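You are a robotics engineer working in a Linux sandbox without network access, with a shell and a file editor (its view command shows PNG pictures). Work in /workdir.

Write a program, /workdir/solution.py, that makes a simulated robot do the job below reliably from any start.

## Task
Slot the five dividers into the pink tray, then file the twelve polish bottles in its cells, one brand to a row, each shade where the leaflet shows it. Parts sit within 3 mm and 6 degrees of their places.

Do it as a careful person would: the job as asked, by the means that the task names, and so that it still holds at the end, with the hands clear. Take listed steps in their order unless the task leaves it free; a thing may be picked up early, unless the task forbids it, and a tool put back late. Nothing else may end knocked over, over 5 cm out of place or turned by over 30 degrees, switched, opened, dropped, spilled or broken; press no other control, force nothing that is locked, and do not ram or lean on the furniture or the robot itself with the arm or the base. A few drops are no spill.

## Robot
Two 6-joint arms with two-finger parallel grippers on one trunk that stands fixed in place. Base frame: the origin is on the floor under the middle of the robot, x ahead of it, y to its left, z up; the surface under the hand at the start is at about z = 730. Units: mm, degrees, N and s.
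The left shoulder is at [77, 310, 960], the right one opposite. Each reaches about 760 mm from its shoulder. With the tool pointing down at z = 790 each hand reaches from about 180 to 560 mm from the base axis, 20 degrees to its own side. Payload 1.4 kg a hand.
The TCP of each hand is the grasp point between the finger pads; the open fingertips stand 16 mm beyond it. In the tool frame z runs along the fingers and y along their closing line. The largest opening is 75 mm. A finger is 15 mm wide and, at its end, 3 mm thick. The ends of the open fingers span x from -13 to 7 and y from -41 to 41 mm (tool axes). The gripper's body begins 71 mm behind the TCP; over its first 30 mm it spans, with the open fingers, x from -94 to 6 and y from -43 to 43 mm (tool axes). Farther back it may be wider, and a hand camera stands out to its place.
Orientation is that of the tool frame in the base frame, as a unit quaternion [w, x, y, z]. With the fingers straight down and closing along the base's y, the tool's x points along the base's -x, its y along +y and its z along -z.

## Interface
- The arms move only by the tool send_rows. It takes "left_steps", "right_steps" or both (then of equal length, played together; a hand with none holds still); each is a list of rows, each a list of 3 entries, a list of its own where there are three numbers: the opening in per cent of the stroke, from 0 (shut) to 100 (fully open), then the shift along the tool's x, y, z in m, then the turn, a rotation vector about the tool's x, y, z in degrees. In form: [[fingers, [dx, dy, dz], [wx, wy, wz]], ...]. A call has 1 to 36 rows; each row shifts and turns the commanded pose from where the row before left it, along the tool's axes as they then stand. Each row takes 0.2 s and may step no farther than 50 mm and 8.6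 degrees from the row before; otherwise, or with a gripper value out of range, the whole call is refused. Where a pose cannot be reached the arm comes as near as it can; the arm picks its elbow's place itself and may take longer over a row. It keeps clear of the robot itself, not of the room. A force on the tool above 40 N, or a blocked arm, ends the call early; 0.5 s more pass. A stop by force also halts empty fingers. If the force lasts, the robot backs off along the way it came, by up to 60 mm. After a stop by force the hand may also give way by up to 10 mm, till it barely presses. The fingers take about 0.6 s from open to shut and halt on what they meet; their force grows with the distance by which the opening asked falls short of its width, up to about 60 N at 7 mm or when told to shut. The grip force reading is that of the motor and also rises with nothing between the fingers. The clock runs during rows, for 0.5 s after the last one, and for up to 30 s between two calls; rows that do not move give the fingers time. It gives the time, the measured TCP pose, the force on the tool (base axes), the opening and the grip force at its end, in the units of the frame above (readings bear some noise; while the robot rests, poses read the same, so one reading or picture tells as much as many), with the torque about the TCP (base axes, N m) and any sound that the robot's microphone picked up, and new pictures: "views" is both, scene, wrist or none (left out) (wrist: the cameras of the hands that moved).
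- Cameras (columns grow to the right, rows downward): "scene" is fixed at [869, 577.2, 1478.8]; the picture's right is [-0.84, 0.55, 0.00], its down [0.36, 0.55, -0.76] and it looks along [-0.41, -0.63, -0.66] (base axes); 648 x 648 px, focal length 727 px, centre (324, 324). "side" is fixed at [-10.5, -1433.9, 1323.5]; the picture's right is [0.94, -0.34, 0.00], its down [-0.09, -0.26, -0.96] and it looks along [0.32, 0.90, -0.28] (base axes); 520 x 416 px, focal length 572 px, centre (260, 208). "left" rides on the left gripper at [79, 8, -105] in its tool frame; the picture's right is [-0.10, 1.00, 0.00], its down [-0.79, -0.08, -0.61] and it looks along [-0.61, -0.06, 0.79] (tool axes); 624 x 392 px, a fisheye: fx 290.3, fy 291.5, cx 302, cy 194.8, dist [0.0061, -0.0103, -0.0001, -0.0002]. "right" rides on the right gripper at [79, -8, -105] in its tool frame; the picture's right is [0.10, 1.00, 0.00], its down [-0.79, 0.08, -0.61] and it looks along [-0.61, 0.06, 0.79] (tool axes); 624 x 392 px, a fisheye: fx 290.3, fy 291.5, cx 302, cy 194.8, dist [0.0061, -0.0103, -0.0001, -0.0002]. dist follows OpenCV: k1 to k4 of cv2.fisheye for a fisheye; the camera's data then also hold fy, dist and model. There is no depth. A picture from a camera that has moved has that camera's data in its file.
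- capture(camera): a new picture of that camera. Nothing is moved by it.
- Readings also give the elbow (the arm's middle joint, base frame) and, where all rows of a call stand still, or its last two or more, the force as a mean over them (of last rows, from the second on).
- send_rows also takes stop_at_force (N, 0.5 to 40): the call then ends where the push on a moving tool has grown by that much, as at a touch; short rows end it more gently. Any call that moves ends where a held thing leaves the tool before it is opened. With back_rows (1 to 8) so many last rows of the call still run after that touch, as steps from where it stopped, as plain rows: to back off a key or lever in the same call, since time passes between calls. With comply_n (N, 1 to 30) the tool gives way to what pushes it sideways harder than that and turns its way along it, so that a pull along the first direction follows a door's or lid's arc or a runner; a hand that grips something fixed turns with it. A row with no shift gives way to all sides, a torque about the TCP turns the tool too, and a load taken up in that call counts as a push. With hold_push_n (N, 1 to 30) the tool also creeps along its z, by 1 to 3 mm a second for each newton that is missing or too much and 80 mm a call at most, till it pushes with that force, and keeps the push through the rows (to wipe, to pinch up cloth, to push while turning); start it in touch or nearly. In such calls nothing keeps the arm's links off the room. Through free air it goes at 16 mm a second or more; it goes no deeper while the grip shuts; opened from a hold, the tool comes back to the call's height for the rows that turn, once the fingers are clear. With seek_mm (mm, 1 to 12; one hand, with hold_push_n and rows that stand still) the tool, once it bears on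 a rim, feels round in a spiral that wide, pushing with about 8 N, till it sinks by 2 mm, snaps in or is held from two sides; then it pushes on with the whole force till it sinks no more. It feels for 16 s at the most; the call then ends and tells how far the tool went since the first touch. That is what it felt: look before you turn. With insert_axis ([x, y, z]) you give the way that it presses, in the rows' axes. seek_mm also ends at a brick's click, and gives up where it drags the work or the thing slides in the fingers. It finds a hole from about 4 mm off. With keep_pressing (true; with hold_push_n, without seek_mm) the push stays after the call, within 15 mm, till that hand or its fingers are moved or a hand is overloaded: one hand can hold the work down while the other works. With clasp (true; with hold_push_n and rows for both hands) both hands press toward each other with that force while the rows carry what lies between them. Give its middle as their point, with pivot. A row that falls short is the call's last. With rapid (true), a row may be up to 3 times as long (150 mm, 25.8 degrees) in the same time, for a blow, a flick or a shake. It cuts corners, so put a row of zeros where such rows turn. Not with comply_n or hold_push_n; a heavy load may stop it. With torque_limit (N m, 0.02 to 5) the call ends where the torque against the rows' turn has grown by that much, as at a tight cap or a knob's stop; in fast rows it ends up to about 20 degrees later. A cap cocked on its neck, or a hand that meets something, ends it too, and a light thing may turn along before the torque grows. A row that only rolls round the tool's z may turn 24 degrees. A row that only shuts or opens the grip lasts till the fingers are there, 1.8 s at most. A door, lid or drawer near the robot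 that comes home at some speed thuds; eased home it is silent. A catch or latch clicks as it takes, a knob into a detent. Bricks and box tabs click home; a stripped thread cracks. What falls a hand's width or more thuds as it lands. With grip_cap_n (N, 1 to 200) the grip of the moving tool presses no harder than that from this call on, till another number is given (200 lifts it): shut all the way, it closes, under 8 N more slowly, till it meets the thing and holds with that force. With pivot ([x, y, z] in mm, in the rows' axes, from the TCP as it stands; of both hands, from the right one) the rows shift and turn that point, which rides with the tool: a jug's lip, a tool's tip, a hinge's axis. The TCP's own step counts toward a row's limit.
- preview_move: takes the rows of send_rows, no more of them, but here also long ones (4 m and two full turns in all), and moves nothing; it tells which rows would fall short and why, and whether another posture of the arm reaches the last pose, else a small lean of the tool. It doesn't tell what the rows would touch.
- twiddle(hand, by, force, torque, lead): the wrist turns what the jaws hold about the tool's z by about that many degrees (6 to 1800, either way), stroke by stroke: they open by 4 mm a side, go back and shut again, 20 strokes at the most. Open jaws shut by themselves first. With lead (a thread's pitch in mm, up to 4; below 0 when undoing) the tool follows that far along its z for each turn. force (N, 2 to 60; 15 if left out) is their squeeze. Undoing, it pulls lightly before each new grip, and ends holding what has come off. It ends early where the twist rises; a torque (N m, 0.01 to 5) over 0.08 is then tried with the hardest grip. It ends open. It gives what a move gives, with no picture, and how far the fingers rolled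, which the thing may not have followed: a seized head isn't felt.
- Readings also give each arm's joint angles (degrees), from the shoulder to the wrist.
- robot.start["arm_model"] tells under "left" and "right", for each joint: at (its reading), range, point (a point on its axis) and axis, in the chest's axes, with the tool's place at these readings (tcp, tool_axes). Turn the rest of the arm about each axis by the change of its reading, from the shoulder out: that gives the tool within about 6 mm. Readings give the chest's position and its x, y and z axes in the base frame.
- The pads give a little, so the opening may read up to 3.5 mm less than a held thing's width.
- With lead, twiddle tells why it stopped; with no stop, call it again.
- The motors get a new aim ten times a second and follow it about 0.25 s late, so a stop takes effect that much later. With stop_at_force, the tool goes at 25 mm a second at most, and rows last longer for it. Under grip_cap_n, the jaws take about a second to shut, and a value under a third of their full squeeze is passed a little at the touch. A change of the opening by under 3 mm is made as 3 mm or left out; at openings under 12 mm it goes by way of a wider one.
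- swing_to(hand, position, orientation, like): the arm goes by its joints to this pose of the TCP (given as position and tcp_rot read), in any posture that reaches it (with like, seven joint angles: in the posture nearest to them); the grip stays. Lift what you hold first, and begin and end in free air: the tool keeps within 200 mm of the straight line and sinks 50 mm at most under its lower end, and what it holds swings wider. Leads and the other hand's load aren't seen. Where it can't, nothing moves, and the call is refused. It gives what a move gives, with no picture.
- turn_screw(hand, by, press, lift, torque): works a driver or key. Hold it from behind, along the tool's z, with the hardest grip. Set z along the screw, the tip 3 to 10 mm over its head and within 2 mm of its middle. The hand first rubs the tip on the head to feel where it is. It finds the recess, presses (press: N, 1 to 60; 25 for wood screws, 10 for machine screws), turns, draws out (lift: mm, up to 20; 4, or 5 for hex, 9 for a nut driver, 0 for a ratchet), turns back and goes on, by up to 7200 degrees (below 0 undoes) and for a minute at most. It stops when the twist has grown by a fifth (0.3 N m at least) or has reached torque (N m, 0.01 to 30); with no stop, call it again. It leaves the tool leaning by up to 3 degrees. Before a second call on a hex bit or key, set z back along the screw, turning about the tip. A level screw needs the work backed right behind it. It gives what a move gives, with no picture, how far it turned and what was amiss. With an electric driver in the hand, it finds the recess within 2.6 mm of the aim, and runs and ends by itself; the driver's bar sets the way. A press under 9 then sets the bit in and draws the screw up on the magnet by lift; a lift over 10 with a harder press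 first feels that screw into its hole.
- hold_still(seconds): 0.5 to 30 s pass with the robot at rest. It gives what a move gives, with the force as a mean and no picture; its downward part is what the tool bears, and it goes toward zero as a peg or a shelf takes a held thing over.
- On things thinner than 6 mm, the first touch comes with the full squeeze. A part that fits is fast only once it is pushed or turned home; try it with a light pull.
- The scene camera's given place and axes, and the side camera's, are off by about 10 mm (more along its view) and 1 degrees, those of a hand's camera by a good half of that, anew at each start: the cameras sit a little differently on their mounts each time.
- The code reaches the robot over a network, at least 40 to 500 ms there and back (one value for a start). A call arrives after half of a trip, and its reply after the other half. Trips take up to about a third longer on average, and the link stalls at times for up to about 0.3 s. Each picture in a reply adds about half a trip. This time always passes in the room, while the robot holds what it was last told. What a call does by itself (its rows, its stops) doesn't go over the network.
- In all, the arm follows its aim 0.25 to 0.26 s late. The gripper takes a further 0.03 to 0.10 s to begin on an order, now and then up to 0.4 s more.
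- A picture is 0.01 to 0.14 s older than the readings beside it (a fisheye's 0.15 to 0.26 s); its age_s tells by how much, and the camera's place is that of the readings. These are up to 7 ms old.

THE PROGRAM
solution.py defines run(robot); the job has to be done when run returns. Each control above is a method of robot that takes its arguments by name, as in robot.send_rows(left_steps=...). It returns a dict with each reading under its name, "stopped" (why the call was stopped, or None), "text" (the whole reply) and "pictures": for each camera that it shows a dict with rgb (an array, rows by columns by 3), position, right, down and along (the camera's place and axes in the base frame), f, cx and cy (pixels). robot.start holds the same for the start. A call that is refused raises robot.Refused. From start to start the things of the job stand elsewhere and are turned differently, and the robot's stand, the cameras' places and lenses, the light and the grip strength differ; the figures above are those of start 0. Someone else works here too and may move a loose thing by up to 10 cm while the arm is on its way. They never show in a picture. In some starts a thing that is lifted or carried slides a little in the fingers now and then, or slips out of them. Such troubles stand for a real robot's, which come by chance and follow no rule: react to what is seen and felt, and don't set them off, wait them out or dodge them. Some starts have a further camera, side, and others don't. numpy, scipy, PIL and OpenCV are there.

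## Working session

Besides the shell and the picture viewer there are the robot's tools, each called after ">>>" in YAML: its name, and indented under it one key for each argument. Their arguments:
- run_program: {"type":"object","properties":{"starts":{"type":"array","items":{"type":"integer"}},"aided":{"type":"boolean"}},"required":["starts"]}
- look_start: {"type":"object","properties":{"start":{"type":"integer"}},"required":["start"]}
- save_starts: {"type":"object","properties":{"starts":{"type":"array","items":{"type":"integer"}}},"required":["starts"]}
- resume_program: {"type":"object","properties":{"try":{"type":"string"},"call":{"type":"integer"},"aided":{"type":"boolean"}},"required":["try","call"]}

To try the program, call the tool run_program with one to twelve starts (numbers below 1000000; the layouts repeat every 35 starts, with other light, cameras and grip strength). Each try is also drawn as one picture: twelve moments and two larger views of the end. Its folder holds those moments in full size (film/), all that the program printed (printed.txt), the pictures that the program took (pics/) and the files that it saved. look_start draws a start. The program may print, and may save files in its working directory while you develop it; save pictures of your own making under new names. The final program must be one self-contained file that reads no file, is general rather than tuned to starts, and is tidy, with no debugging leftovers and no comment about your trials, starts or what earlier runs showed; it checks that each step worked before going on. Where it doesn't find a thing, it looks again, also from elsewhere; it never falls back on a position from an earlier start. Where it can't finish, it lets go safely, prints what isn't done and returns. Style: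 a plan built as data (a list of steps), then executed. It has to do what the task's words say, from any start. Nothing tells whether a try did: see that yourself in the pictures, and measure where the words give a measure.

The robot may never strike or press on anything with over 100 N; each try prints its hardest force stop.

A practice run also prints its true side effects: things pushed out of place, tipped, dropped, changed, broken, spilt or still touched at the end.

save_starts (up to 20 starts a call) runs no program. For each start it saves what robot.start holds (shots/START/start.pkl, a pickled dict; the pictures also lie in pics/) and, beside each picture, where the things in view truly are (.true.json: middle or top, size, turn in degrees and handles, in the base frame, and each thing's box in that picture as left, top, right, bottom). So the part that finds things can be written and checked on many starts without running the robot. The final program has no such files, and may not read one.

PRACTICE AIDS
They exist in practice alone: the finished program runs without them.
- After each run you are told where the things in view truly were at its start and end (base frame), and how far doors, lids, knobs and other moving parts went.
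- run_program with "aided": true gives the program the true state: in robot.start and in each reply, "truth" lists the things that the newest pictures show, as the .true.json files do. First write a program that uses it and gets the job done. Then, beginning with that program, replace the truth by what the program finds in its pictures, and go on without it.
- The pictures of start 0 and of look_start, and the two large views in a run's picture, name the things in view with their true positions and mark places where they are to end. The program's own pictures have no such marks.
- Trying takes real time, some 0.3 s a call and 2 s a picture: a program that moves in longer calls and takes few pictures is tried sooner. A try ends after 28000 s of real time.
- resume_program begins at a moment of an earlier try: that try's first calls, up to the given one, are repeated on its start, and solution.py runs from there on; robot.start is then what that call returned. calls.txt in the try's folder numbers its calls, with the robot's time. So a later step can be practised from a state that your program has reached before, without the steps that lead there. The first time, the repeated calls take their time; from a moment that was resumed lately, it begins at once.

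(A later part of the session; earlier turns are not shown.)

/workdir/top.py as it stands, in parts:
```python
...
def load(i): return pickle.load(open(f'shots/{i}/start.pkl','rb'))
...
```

```bash
cd /workdir && cat > t26.py <<'E'
import pickle,numpy as np
np.set_printoptions(precision=2,suppress=True,linewidth=200)
LL=[pickle.load(open(f'runs/015_start{s}/log.pkl','rb')) for s in(4,24,7)]
A=sum(LL,[])
for n in dict.fromkeys(r['name'] for r in A):
    for h in(0,-10):
        R=[r for r in A if r['name']==n and r['h']==h];E=np.array([r['err'] for r in R]);J=np.array([r['link']-r['goal'] for r in R])
        print(f'{n:8}{h:4}','cart',E.mean(0),E.std(0),'joint',J.mean(0)[1:4],J.std(0))
for L in LL:
    R=[r for r in L if 'w' in r['name'].lower()];print(np.array([r['link']-r['goal'] for r in R]).mean(0),np.array([r['err'] for r in R]).mean(0))
E
python3 t26.py
```

```text
eased      0 cart [-0.77 -0.03 -0.89 -0.01] [0.64 0.49 1.54 0.14] joint [ 0.22 -0.16  0.27] [0.07 0.19 0.42 0.32 0.13 0.11]
eased    -10 cart [-0.66  0.09 -1.    0.03] [0.58 0.38 1.24 0.09] joint [ 0.23 -0.15  0.26] [0.05 0.18 0.24 0.21 0.09 0.08]
eased w    0 cart [-0.89  0.17 -2.27 -0.01] [0.68 0.71 1.71 0.29] joint [ 0.25  0.1  -0.01] [0.07 0.2  0.33 0.31 0.18 0.32]
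eased w  -10 cart [-0.79  0.05 -1.7   0.01] [0.62 0.58 1.33 0.29] joint [0.2  0.06 0.02] [0.05 0.16 0.22 0.22 0.11 0.31]
flat       0 cart [-0.68  0.01 -0.94  0.01] [0.47 0.53 1.14 0.12] joint [ 0.19 -0.11  0.22] [0.08 0.17 0.25 0.22 0.11 0.11]
flat     -10 cart [-0.69  0.03 -0.95  0.01] [0.49 0.39 1.31 0.09] joint [ 0.17 -0.06  0.16] [0.05 0.14 0.29 0.26 0.1  0.09]
flat w     0 cart [-0.85  0.02 -1.6  -0.01] [0.72 0.68 1.52 0.29] joint [0.2  0.03 0.08] [0.08 0.17 0.37 0.28 0.14 0.31]
flat w   -10 cart [-0.68 -0.04 -1.37  0.01] [0.59 0.44 1.42 0.21] joint [0.15 0.06 0.05] [0.05 0.18 0.28 0.27 0.1  0.22]
eased W    0 cart [-0.81  0.02 -2.37  0.02] [0.7  0.71 1.78 0.41] joint [ 0.22  0.2  -0.12] [0.09 0.24 0.27 0.22 0.21 0.44]
eased W  -10 cart [-1.05 -0.03 -2.99  0.07] [0.66 0.7  1.21 0.37] joint [ 0.28  0.24 -0.15] [0.07 0.17 0.22 0.19 0.15 0.38]
slow w     0 cart [-0.93  0.11 -2.23  0.13] [0.53 0.55 1.27 0.38] joint [0.25 0.1  0.01] [0.09 0.15 0.25 0.25 0.19 0.4 ]
slow w   -10 cart [-0.99 -0.06 -2.32 -0.08] [0.66 0.57 1.23 0.31] joint [ 0.21  0.19 -0.08] [0.07 0.19 0.23 0.24 0.13 0.31]
[ 0.01  0.21  0.13 -0.03  0.01 -0.01] [-0.84  0.05 -1.96  0.02]
[ 0.01  0.22  0.17 -0.12  0.   -0.02] [-0.65  0.07 -2.28  0.03]
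[-0.    0.24  0.08  0.09 -0.01 -0.  ] [-1.14 -0.03 -2.08  0.  ]
```

```bash
cd /workdir && wc -l src/*.py && cat src/a_geometry.py src/b_view.py
```

```text
  173 src/a_geometry.py
  138 src/b_view.py
  115 src/c_board.py
   83 src/d_hand.py
  135 src/e_arm.py
  120 src/f_table.py
   46 src/g_solids.py
   34 src/h_things.py
   69 src/i_divider.py
   89 src/m_space.py
 1002 total
import itertools
from dataclasses import dataclass, field

import cv2
import numpy as np
from scipy.linalg import block_diag

# ---------------------------------------------------------------- geometry

X, Y, Z = np.eye(3)


def unit(v):
    v = np.asarray(v, float)
    return v / np.maximum(np.linalg.norm(v, axis=-1, keepdims=True), 1e-12)


def wrap(angle, period=360.0):
    return (angle + period / 2) % period - period / 2


def heading(angle):
    """Level unit vector(s) at an angle in degrees from the x axis."""
    a = np.radians(angle)
    return np.stack([np.cos(a), np.sin(a), np.zeros_like(a)], -1)


def bearing(v):
    return np.degrees(np.arctan2(v[..., 1], v[..., 0]))


def turn(axis, angle):
    """4x4 rotation(s) by degrees about coordinate axis 0, 1 or 2."""
    a = np.radians(np.asarray(angle, float))
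    i, j = (axis + 1) % 3, (axis + 2) % 3
    T = np.zeros(a.shape + (4, 4))
    T[..., axis, axis] = T[..., 3, 3] = 1
    T[..., i, i] = T[..., j, j] = np.cos(a)
    T[..., j, i] = np.sin(a)
    T[..., i, j] = -np.sin(a)
    return T


def shift(v):
    v = np.asarray(v, float)
    T = np.broadcast_to(np.eye(4), v.shape[:-1] + (4, 4)).copy()
    T[..., :3, 3] = v
    return T


def inverse(T):
    out = np.zeros_like(T)
    out[..., :3, :3] = np.swapaxes(T[..., :3, :3], -1, -2)
    out[..., :3, 3] = -np.einsum('...ji,...j->...i', T[..., :3, :3], T[..., :3, 3])
    out[..., 3, 3] = 1
    return out


def apply(T, points):
    """Points (m, 3) carried by one pose or by a stack of poses."""
    if T.ndim == 2:
        return points @ T[:3, :3].T + T[:3, 3]
    return points @ np.swapaxes(T[..., :3, :3], -1, -2) + T[..., None, :3, 3]


def cross_matrix(v):
    return np.cross(np.eye(3), np.asarray(v, float)[..., None, :])


def nudged(T, step):
    """T shifted (mm) and turned about its own origin (degrees), in the outer frame's axes."""
    step = np.asarray(step, float)
    angle = np.radians(np.linalg.norm(step[..., 3:], axis=-1))[..., None, None]
    K = cross_matrix(unit(step[..., 3:]))
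    out = shift(T[..., :3, 3] + step[..., :3])
    out[..., :3, :3] = (np.eye(3) + np.sin(angle) * K + (1 - np.cos(angle)) * K @ K) @ T[..., :3, :3]
    return out


def lever(offset):
    """Matrix that tells a step of a rigid body as the step of its point at this offset."""
    L = np.broadcast_to(np.eye(6), offset.shape[:-1] + (6, 6)).copy()
    L[..., :3, 3:] = -np.radians(cross_matrix(offset))
    return L


def difference(A, B):
    """The step for which nudged(B, step) is A."""
    R = A[:3, :3] @ B[:3, :3].T
    v = np.array([R[2, 1] - R[1, 2], R[0, 2] - R[2, 0], R[1, 0] - R[0, 1]]) / 2
    angle = np.arctan2(np.linalg.norm(v), (np.trace(R) - 1) / 2)
    w = unit(v) * angle if angle < 3 else cv2.Rodrigues(R)[0].ravel()
    return np.r_[A[:3, 3] - B[:3, 3], np.degrees(w)]


def frame(origin, x, y, z):
    T = shift(origin)
    u, _, vt = np.linalg.svd(np.stack([x, y, z], 1))
    T[:3, :3] = u @ vt
    return T


def flat_pose(x, y, z, yaw):
    return shift([x, y, z]) @ turn(2, yaw)


def grid(*axes):
    return np.stack(np.meshgrid(*axes, indexing='ij'), -1).reshape(-1, len(axes)).astype(float)


# -------------------------------------------------------------- kinematics

SIDES = {'left': -1, 'right': 1}
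JOINT_LOW = np.array([-148.0, -88, 2, -88, 2, -118])
JOINT_HIGH = np.array([173.0, 118, 175, 88, 178, 118])
UPPER_ARM, FOREARM, WRIST_LINK = 264.0, np.array([245.0, 0, 60]), 74.0
WRIST_TO_TOOL = shift([-44.0, 0, -166.3]) @ turn(1, 180)
STRAIGHT_ELBOW = np.degrees(np.arctan2(FOREARM[2], FOREARM[0]))


def shoulder(side):
    return np.array([60.0, -300.0 * side, 960.0])


def links(side, q):
    """Frames after each of the six joints and of the tool, for joint angles q (..., 6)."""
    q = np.moveaxis(np.asarray(q, float), -1, 0)
    moves = [shift(shoulder(side)) @ turn(2, side * q[0]),
             shift(20 * X) @ turn(1, q[1]),
             shift(UPPER_ARM * Z) @ turn(1, q[2] - 90),
             shift(FOREARM) @ turn(1, q[3] - 90),
             shift(-WRIST_LINK * Z) @ turn(0, -side * (q[4] - 90)),
             turn(2, -side * q[5]),
             WRIST_TO_TOOL]
    return list(itertools.accumulate(moves, np.matmul))


def forward(side, q):
    return links(side, q)[-1]


def jacobian(side, q):
    """The tool's step for one degree of each joint, (..., 6, 6)."""
    *frames, tool = links(side, q)
    axes = [sign * T[..., :3, axis] for T, axis, sign in zip(frames, (2, 1, 1, 1, 0, 2), (side, 1, 1, 1, -side, -side))]
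    return np.stack([np.concatenate([np.radians(np.cross(axis, tool[..., :3, 3] - T[..., :3, 3])), axis], -1)
                     for T, axis in zip(frames, axes)], -1)


def backward(side, T):
    """Elbow-up joint angles for tool pose(s) T; the elbow is straight where the arm is too short."""
    W = T @ inverse(WRIST_TO_TOOL)
    reach = W[..., :3, 3] - shoulder(side)
    swing = bearing(reach)
    R = turn(2, -swing) @ W
    pitch = np.degrees(np.arctan2(R[..., 0, 2], R[..., 2, 2]))
    lean = -np.degrees(np.arcsin(np.clip(R[..., 1, 2], -1, 1)))
    roll = bearing((turn(0, -lean) @ turn(1, -pitch) @ R)[..., :3, 0])
    r = np.hypot(reach[..., 0], reach[..., 1]) - 20 + WRIST_LINK * np.sin(np.radians(pitch))
    z = reach[..., 2] + WRIST_LINK * np.cos(np.radians(pitch))
    fore = np.linalg.norm(FOREARM)
    cosine = (r * r + z * z - UPPER_ARM ** 2 - fore ** 2) / (2 * UPPER_ARM * fore)
    bend = np.arccos(np.clip(cosine, -1, 1))
    lift = np.degrees(np.arctan2(r, z) - np.arctan2(fore * np.sin(bend), UPPER_ARM + fore * np.cos(bend)))
    elbow = np.degrees(bend) + STRAIGHT_ELBOW
    return np.stack([side * swing, lift, elbow, pitch + 180 - lift - elbow, 90 - side * lean, -side * roll], -1)


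def hand_pose(point, azimuth, tilt=0.0, roll=0.0):
    """Tool pose with the camera behind the fingers as seen along the azimuth.

    The fingers lean forward by tilt; roll then turns the tool about them."""
    return shift(point) @ turn(2, azimuth) @ turn(1, -np.asarray(tilt, float)) @ turn(2, roll) @ turn(1, 180)
# ------------------------------------------------------------------ views

CAMERA_AXES = ('right', 'down', 'along')


class View:
    """One picture with its lens and its camera's pose."""

    def __init__(self, picture):
        self.rgb = np.ascontiguousarray(picture['rgb'])
        self.pose = frame(picture['position'], *(picture[k] for k in CAMERA_AXES))
        self.focal = np.array([picture['f'], picture.get('fy', picture['f'])])
        self.centre = np.array([picture['cx'], picture['cy']])
        self.dist = picture['dist'] if picture.get('model') == 'fisheye' else None
        self.gain = np.ones(3, np.float32)
        self.clear = np.zeros(self.rgb.shape[:2], np.uint8)
        self.clear[2:-2, 2:-2] = 1
        if self.dist is not None:
            rows, columns = np.ogrid[:self.rgb.shape[0], :self.rgb.shape[1]]
            self.clear[np.hypot(columns - self.centre[0], rows - self.centre[1]) > 1.05 * self.focal[0]] = 0

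    @property
    def eye(self):
        return self.pose[:3, 3]

    def project(self, points, pose=None):
        pose = self.pose if pose is None else pose
        d = (points - pose[:3, 3]) @ pose[:3, :3]
        if self.dist is None:
            scale = 1 / np.maximum(d[..., 2], 1e-3)
        else:
            r = np.maximum(np.hypot(d[..., 0], d[..., 1]), 1e-9)
            angle = np.minimum(np.arctan2(r, d[..., 2]), 1.6)
            a2, k = angle * angle, self.dist
            scale = angle * (1 + a2 * (k[0] + a2 * (k[1] + a2 * (k[2] + a2 * k[3])))) / r
        return self.centre + self.focal * d[..., :2] * scale[..., None]

    def lookup(self, image, pixels, mode=cv2.INTER_LINEAR):
        """Values of an image of this view's size at pixels (..., 2); zero outside it."""
        flat = pixels.reshape(-1, 2).astype(np.float32)
        count = len(flat)
        padded = np.zeros((max(1, -(-count // 1024)) * 1024, 2), np.float32)
        padded[:count] = flat
        values = cv2.remap(image, padded.reshape(-1, 1024, 2), None, mode)
        return values.reshape((-1,) + image.shape[2:])[:count].reshape(pixels.shape[:-1] + image.shape[2:])

    def colours(self, pixels):
        return self.lookup(self.rgb, pixels).astype(np.float32) * self.gain

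    def shows(self, pixels):
        return self.lookup(self.clear, pixels, cv2.INTER_NEAREST) > 0

    def scale_at(self, point):
        """Pixels per millimetre at a point."""
        return self.focal[0] / np.linalg.norm(point - self.eye)


@dataclass
class Outline:
    """Points on a model's edges, the edges' directions, and the side on which the model lies."""
    points: np.ndarray
    along: np.ndarray
    inward: np.ndarray
    kinds: np.ndarray

    @staticmethod
    def line(a, b, inward, kind, spacing=4.0, trim=2.0):
        a, b = np.asarray(a, float), np.asarray(b, float)
        length = np.linalg.norm(b - a)
        at = np.linspace(trim, length - trim, max(2, int(length / spacing)))[:, None]
        along = np.tile((b - a) / length, (len(at), 1))
        return Outline(a + at * along, along, np.tile(np.asarray(inward, float), (len(at), 1)), np.full(len(at), kind))

    @staticmethod
    def join(parts):
        return Outline(*(np.concatenate([getattr(p, k) for p in parts]) for k in ('points', 'along', 'inward', 'kinds')))

    def placed(self, T):
        return Outline(apply(T, self.points), self.along @ T[:3, :3].T, self.inward @ T[:3, :3].T, self.kinds)

    def only(self, keep):
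        return Outline(self.points[keep], self.along[keep], self.inward[keep], self.kinds[keep])


class Profiles:
    """Colours on short lines across an outline, at half-pixel steps from outside to inside."""
    PAD = 8

    def __init__(self, view, outline, reach):
        self.pixels = view.project(outline.points)
        tangent = unit(view.project(outline.points + 0.1 * outline.along) - self.pixels)
        self.normals = np.stack([-tangent[:, 1], tangent[:, 0]], 1)
        inward = view.project(outline.points + 0.1 * outline.inward) - self.pixels
        self.normals *= np.where((inward * self.normals).sum(1) < 0, -1, 1)[:, None]
        steps = int(np.ceil(2 * reach)) + self.PAD
        offsets = np.arange(-steps, steps + 1) / 2
        self.lines = self.pixels[:, None] + offsets[None, :, None] * self.normals[:, None]
        self.colours = view.colours(self.lines)
        self.offsets = offsets[self.PAD:-self.PAD]
        shown = view.shows(self.lines)
        self.shown = self.at(shown, -4) & self.at(shown, 4)

    def at(self, values, half_pixels):
        """Values along the lines, taken that much farther inside than each candidate offset."""
        return values[:, self.PAD + half_pixels:values.shape[1] - self.PAD + half_pixels]

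    def rise(self, values, half_pixels=2):
        return self.at(values, half_pixels) - self.at(values, -half_pixels)

    def best(self, score, least):
        """Which lines hold an edge, and the pixel at which each has it."""
        score = score * self.shown
        peak = score.argmax(1)
        top = score.max(1, keepdims=True)
        near = np.abs(np.arange(score.shape[1]) - peak[:, None]) <= 5
        weight = np.maximum(score - 0.6 * top, 0) * near
        offset = (weight * self.offsets).sum(1) / np.maximum(weight.sum(1), 1e-9)
        found = (top[:, 0] > least) & (peak > 0) & (peak < score.shape[1] - 1)
        return found, self.pixels + offset[:, None] * self.normals


def solve(residuals, x, prior, softness, noise=1.0, rounds=4):
    """Robust Gauss-Newton fit of x, which a prior (an information matrix) draws toward zero.

    Returns x, its information matrix and the residuals that are left."""
    x = np.array(x, float)
    for _ in range(rounds):
        r = residuals(x)
        J = np.stack([(residuals(x + step) - r) / 0.01 for step in 0.01 * np.eye(len(x))], 1)
        weight = 1 / (1 + (r / softness) ** 2) / noise ** 2
        information = J.T @ (J * weight[:, None]) + prior
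        x -= np.linalg.solve(information, J.T @ (weight * r) + prior @ x)
    return x, information, residuals(x)


def loose(*deviations):
    """Information matrix of independent values with these standard deviations."""
    return np.diag(1 / np.square(np.hstack(deviations).astype(float)))
```

```bash
cd /workdir && cat src/c_board.py src/d_hand.py src/e_arm.py
```

```text
# ---------------------------------------------------------- board and tray

MAT_TOP, BOARD_TOP = 730.0, 736.0
BOARD_HALF = np.array([160.0, 290.0])
TRAY_HALF, TRAY_HEIGHT, TRAY_WALL, TRAY_FLOOR = np.array([62.9, 83.4]), 29.0, 2.5, 3.0
CORNERS = np.array([[-1, -1], [1, -1], [1, 1], [-1, 1]])
FACES = np.array([[0, -1, 0], [1, 0, 0], [0, 1, 0], [-1, 0, 0]])


@dataclass
class Match:
    """How many of a model's edge points were found in a picture, of how many that are in view."""
    found: int
    expected: int

    @property
    def share(self):
        return self.found / (self.expected + 10)


def tints(colours):
    """Logarithms of red and of blue over green."""
    log = np.log(colours.astype(np.float32) + 6)
    return log[..., 0] - log[..., 1], log[..., 2] - log[..., 1]


def is_pink(colours):
    red, blue = tints(colours)
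    return (red > 0.5) & (blue > 0.12) & (red > blue)


def is_wood(colours):
    red, blue = tints(colours)
    return (red > -0.02) & (red < 0.42) & (blue < -0.08) & (blue > -0.75) & (colours[..., 0] > 70)


def is_mat(colours):
    red, blue = tints(colours)
    return (red < -0.12) & (red > -0.6) & (np.abs(blue) < 0.2) & (colours[..., 1] > 45)


def corner(half, k, z):
    return np.r_[CORNERS[k % 4] * half, z]


def facing(half, eye):
    return [FACES[k] @ (eye - corner(half, k, 0)) > 0 for k in range(4)]


def board_outline(board, eye):
    faces = facing(BOARD_HALF, apply(inverse(board), eye))
    heights = [(MAT_TOP - BOARD_TOP) / 2 if seen else 0 for seen in faces]
    return Outline.join([Outline.line(corner(BOARD_HALF, k, z), corner(BOARD_HALF, k + 1, z), -FACES[k], 'board', 6)
                         for k, z in enumerate(heights)]).placed(board)


def tray_outline(tray, eye):
    """The tray's edges that can be seen from the eye, in the tray's frame."""
    faces = facing(TRAY_HALF, apply(inverse(tray), eye))
    inner = TRAY_HALF - TRAY_WALL
    lines = []
    for k, out in enumerate(FACES):
        if faces[k]:
            edges = [(TRAY_HALF, 0, Z, 'tray'), (TRAY_HALF, TRAY_HEIGHT, -out, 'rim')]
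        else:
            edges = [(TRAY_HALF, TRAY_HEIGHT, -out, 'tray'), (inner, TRAY_HEIGHT, out, 'rim')]
        lines += [Outline.line(corner(half, k, z), corner(half, k + 1, z), inward, kind, 3, 4)
                  for half, z, inward, kind in edges]
        if faces[k] != faces[k - 1]:
            inward = -FACES[k - 1] if faces[k] else -out
            lines.append(Outline.line(corner(TRAY_HALF, k, 0), corner(TRAY_HALF, k, TRAY_HEIGHT), inward, 'tray', 3, 3))
    return Outline.join(lines)


def match_board_edges(view, outline, reach):
    """For board and tray edges: which are found in the picture, at which pixels, and their normals."""
    lines = Profiles(view, outline, reach)
    c = lines.colours
    pink, wood, mat = is_pink(c), is_wood(c), is_mat(c)
    scores = {'board': lines.rise(c[..., 0] - 0.76 * c[..., 1]) * lines.at(wood, 5) * lines.at(mat, -5),
              'tray': lines.rise(0.4 * c[..., 0] - c[..., 1]) * lines.at(pink, 5) * lines.at(wood | mat, -5),
              'rim': lines.rise(c[..., 0]) * lines.at(pink, 0) * lines.at(pink, -4) * (reach < 4)}
    score = sum(s * (outline.kinds == kind)[:, None] for kind, s in scores.items())
    found, pixels = lines.best(score, 10)
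    return found, pixels[found], lines.normals[found]


def slid(pose, step):
    """A pose moved over the table by x, y and yaw."""
    return nudged(pose, np.r_[step[:2], 0, 0, 0, step[2]])


def fit_view(view, board, tray, prior, reaches):
    """Fit the camera's pose and the tray's place to the edges of board and tray.

    Returns their nine changes, the information on these, and for board and tray how many
    edge points match and how many are in view."""
    guess, x = view.pose, np.zeros(9)
    for reach in reaches:
        view.pose, placed = nudged(guess, x[:6]), slid(tray, x[6:])
        fixed, moving = board_outline(board, view.eye), tray_outline(placed, view.eye)
        outline = Outline.join([fixed, moving.placed(placed)])
        found, pixels, normals = match_board_edges(view, outline, reach)
        fixed, moving = fixed.points[found[:len(fixed.points)]], moving.points[found[len(fixed.points):]]

        def residuals(x):
            points = np.vstack([fixed, apply(slid(tray, x[6:]), moving)])
            return ((view.project(points, nudged(guess, x[:6])) - pixels) * normals).sum(1)

        x, information, left = solve(residuals, x, prior, max(0.4, reach / 6), noise=max(0.7, reach / 4), rounds=3)
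    shown = view.shows(view.project(outline.points))
    view.pose = guess
    matching = outline.kinds[found][np.abs(left) < 1]
    return x, information - prior, {kind: Match((matching == kind).sum(), (outline.kinds[shown] == kind).sum())
                                    for kind in ('board', 'tray')}
# -------------------------------------------------------------------- hand

STROKE = 75.0
FINGER_OUTER = np.array([[6, 2.75, 16], [6.4, 7.3, -11.4], [7.6, 13.3, -29], [7.8, 19.7, -45]])
FINGER_INNER = np.array([[-5.5, 0, 16], [-25.1, 0.4, -7], [-45.8, 1.9, -30]])


def on_finger(points, finger, width):
    """Points given from a finger's pad outward, in the tool frame."""
    return np.asarray(points, float) * [1, finger, 1] + finger * width / 2 * Y


def finger_outline(width):
    lines = []
    for finger in (-1, 1):
        for edge, inward in ((FINGER_OUTER, -finger * Y), (FINGER_INNER, finger * Y)):
            points = on_finger(edge, finger, width)
            lines += [Outline.line(a, b, inward, 'finger', 2, 1.5) for a, b in zip(points, points[1:])]
        lines.append(Outline.line(*on_finger([[6, 0, 16], FINGER_OUTER[0]], finger, width), -Z, 'finger', 1, 1.3))
    return Outline.join(lines)


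def fit_mount(views, nominal):
    """The camera's pose in the tool frame, from the edges of the open fingers in its pictures."""
    outline, x = finger_outline(STROKE), np.zeros(6)
    for reach in (24, 16, 10, 6, 3, 2):
        matches = []
        for view in views:
            view.pose = nominal @ nudged(np.eye(4), x)
            lines = Profiles(view, outline, reach)
            light = lines.colours.max(-1)
            found, pixels = lines.best(-lines.rise(light) * (lines.at(light, 6) < 80) * (lines.at(light, -6) > 90), 25)
            matches.append((view, outline.points[found], pixels[found], lines.normals[found]))

        def residuals(x):
            mount = nominal @ nudged(np.eye(4), x)
            return np.concatenate([((view.project(points, mount) - pixels) * normals).sum(1)
                                   for view, points, pixels, normals in matches])

        x = solve(residuals, x, loose(4, 4, 8, 0.4, 0.4, 0.4), max(0.4, reach / 6))[0]
    return nominal @ nudged(np.eye(4), x)


def hide_hand(view, tool, width):
    """Mark the part of a wrist picture that the fingers and the gripper's body cover."""
    pieces = [grid([-94, 10], np.linspace(-46, 46, 5), [-52, -100])]
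    for finger in (-1, 1):
        tip = [[6, 0, 16], [-6, 0, 16], [6, 3, 16], [6.5, 7.5, -11], [6.5, 0, -11], [-29, 0, -11]]
        root = tip[3:] + [[8, 20, -45], [8, 25, -56], [8, 25, -72], [-30, 25, -72], [8, 0, -72], [-90, 0, -55]]
        pieces += [on_finger(tip, finger, width), on_finger(root, finger, width)]
    covered = np.zeros_like(view.clear)
    for piece in pieces:
        cv2.fillConvexPoly(covered, cv2.convexHull(view.project(apply(tool, piece)).round().astype(np.int32)), 1)
    view.clear[cv2.dilate(covered, np.ones((3, 3), np.uint8)) > 0] = 0


def finger_balls():
    """Balls (x, y, z, radius) that fill a finger, from its pad outward."""
    balls = []
    for z in (14, 8, 1, -7, -16, -26, -37, -48):
        radius = max(2.0, np.interp(-z, -FINGER_OUTER[:, 2], FINGER_OUTER[:, 1]) / 2)
        front, back = 6.5 - radius, np.interp(-z, [-16, 30, 55], [-6, -50, -94]) + 1.4 * radius
        balls += [[x, radius, z, radius] for x in np.linspace(front, back, int((front - back) / max(8, 2 * radius)) + 2)]
    return np.array(balls + [[x, 12, -62, 13] for x in (-5, -25)])


FINGER_BALLS = finger_balls()
BODY_BALLS = np.array([[x, y, -70, 16] for x in np.linspace(-80, -6, 5) for y in (-29, -10, 10, 29)]
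                      + [[-44, 0, z, 31] for z in (-100, -130)]
                      + [[x, 0, -118, 11] for x in (0, 20, 40, 60)], float)
LINK_BALLS = {2: np.array([[x, 0, 60, 38] for x in np.linspace(45, 245, 5)]),
              4: np.array([[x, 0, 0, 35] for x in (0, 32, 64)], float)}


def carried(T, balls):
    """Balls (m, 4) moved by a stack of poses."""
    centres = apply(T, balls[:, :3])
    return np.concatenate([centres, np.broadcast_to(balls[:, 3:], centres.shape[:-1] + (1,))], -1)


def hand_balls(side, width):
    fingers = [np.c_[on_finger(FINGER_BALLS[:, :3], finger, width), FINGER_BALLS[:, 3]] for finger in (-1, 1)]
    return np.vstack(fingers + [BODY_BALLS, [[85, -9 * side, -113, 20]]])
# --------------------------------------------------------------------- arm

FRICTION_LAG = np.array([0.27, 1.05, 0.95, 0.65, 0.53, 0.42])
GEAR_PLAY = np.array([0.14, 0.04, 0.0, 0.04, 0.09, 0.04])


class Errors:
    """Gaussian-process model of how far the hand truly is from where its motors say."""
    SPREAD = np.r_[25, 25, 8, 0.5, 0.5, [2.0] * 6, [1.0] * 3]
    LOCAL = ((35.0, 1.0, 0.12), (8.0, 0.7, 0.07))
    MEMORY = 70

    def __init__(self, side):
        self.side = side
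        self.records = []
        self.joints, self.weights, self.precision = np.zeros((0, 6)), np.zeros(0), np.zeros((0, 0))

    def features(self, q):
        tool = forward(self.side, q)
        stand = lever(tool[..., :3, 3] - shoulder(self.side))[..., :5]
        hand = np.concatenate([tool[..., :3, :3], 0 * tool[..., :3, :3]], -2)
        return np.concatenate([stand, jacobian(self.side, q), hand], -1) * self.SPREAD

    def covariance(self, a, b):
        Fa, Fb = (self.features(q).reshape(-1, len(self.SPREAD)) for q in (a, b))
        apart = np.square(a[:, None] - b).sum(-1)
        return Fa @ Fb.T + sum(np.kron(np.exp(-apart / (2 * span ** 2)), np.diag(np.repeat([mm, degrees], 3) ** 2))
                               for span, mm, degrees in self.LOCAL)

    def learn(self, q, offset, doubt):
        self.records.append((q, offset, doubt))
        if len(self.records) > self.MEMORY:
            del self.records[self.MEMORY // 4]
        joints, offsets, doubts = zip(*self.records)
        self.joints = np.array(joints)
        self.precision = np.linalg.inv(self.covariance(self.joints, self.joints) + block_diag(*doubts))
        self.weights = self.precision @ np.concatenate(offsets)

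    def offset(self, q):
        rows, weights = q.reshape(-1, 6), self.weights.reshape(-1, 6)
        out = self.features(rows) @ np.einsum('nij,ni->j', self.features(self.joints), weights)
        apart = np.square(rows[:, None] - self.joints).sum(-1)
        for span, mm, degrees in self.LOCAL:
            out += np.exp(-apart / (2 * span ** 2)) @ weights * np.repeat([mm, degrees], 3) ** 2
        return out.reshape(q.shape)

    def doubt(self, q):
        shared = self.covariance(q[None], self.joints)
        return self.covariance(q[None], q[None]) - shared @ self.precision @ shared.T


class Arm:
    """One arm: its readings, what it was last told, and where its hand truly is."""

    def __init__(self, robot, name):
        self.robot, self.name, self.side = robot, name, SIDES[name]
        self.errors = Errors(self.side)
        self.q = np.zeros(6)
        self.read(robot.start)
        self.told, self.link = forward(self.side, self.q), self.q.copy()
        self.opening = STROKE
        self.mount = inverse(forward(self.side, self.q)) @ View(robot.start['pictures'][name]).pose

    def read(self, reply):
        q = np.array(reply[f'{self.name}_joint angles'], float)[[0, 1, 3, 4, 5, 6]]
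        miss = np.array(reply[f'{self.name}_position']) - forward(self.side, q)[:3, 3]
        J = jacobian(self.side, q)[:3]
        self.q = q + J.T @ np.linalg.solve(J @ J.T + 8 * np.eye(3), miss)
        self.width = reply[f'{self.name}_width']

    def pose_at(self, q):
        return nudged(forward(self.side, q), self.errors.offset(q))

    @property
    def pose(self):
        return self.pose_at(self.link)

    def joints_for(self, T):
        q = backward(self.side, T)
        for _ in range(3):
            q = backward(self.side, nudged(T, -self.errors.offset(q)))
        return q

    def send(self, commands, opening=None, **options):
        """Play joint commands, one to a row, and read where the arm got to."""
        self.opening = self.opening if opening is None else float(np.clip(opening, 0, STROKE))
        rows = []
        for pose in forward(self.side, np.array(commands)):
            whole = difference(pose, self.told)
            for parts in range(int(max(np.linalg.norm(whole[:3]) / 49, np.linalg.norm(whole[3:]) / 8.5)) + 1, 0, -1):
                along, about = (difference(pose, self.told) / parts).reshape(2, 3) @ self.told[:3, :3]
                along, about = along.round(1), about.round(2)
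                rows.append([100 * self.opening / STROKE, (along / 1000).tolist(), about.tolist()])
                self.told = self.told @ nudged(np.eye(4), np.r_[along, about])
        for first in range(0, len(rows), 36):
            reply = self.robot.send_rows(**{f'{self.name}_steps': rows[first:first + 36]}, **options)
            if reply['stopped']:
                break
        self.read(reply)
        self.link = np.clip(self.link, self.q - GEAR_PLAY, self.q + GEAR_PLAY)
        if reply['stopped']:
            self.told = forward(self.side, self.q)
        return reply

    def follow(self, path, opening=None, **options):
        """Pass along a path of joint angles, leading each moving joint by what its friction holds back."""
        path = np.array(path)
        still = np.abs(path - self.link).max(0) < 0.05 + 0.1 * FRICTION_LAG
        link, way, commands = self.link, np.zeros(6), []
        for q in path:
            way = np.where(np.abs(q - link) > 0.02, np.sign(q - link), way)
            link = np.where(np.abs(q - link) > 0.02, q, link)
            commands.append(np.where(still, self.q, q + way * (FRICTION_LAG + GEAR_PLAY)))
        return self.send(commands + commands[-1:], opening, **options)

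    def line(self, goal, pace=25.0):
        """Joint path that takes the hand straight to a pose, slowing toward both ends."""
        start = self.pose
        step = difference(goal, start)
        rows = int(1.5 * max(np.linalg.norm(step[:3]), 5 * np.linalg.norm(step[3:])) / pace) + 3
        return self.joints_for(nudged(start, eased(rows)[:, None] * step))

    def swing(self, stations):
        """Joint path that goes by the joints through these angles, slowing at each."""
        path = [self.link]
        for q in stations:
            step = difference(forward(self.side, q), forward(self.side, path[-1]))
            rows = max(np.linalg.norm(step[:3]) / 45, np.linalg.norm(step[3:]) / 8, np.abs(q - path[-1]).max() / 12)
            path += list(path[-1] + eased(int(1.5 * rows) + 3)[:, None] * (q - path[-1]))
        return path


def eased(rows):
    t = np.arange(1, rows + 1) / rows
    return t * t * (3 - 2 * t)
```

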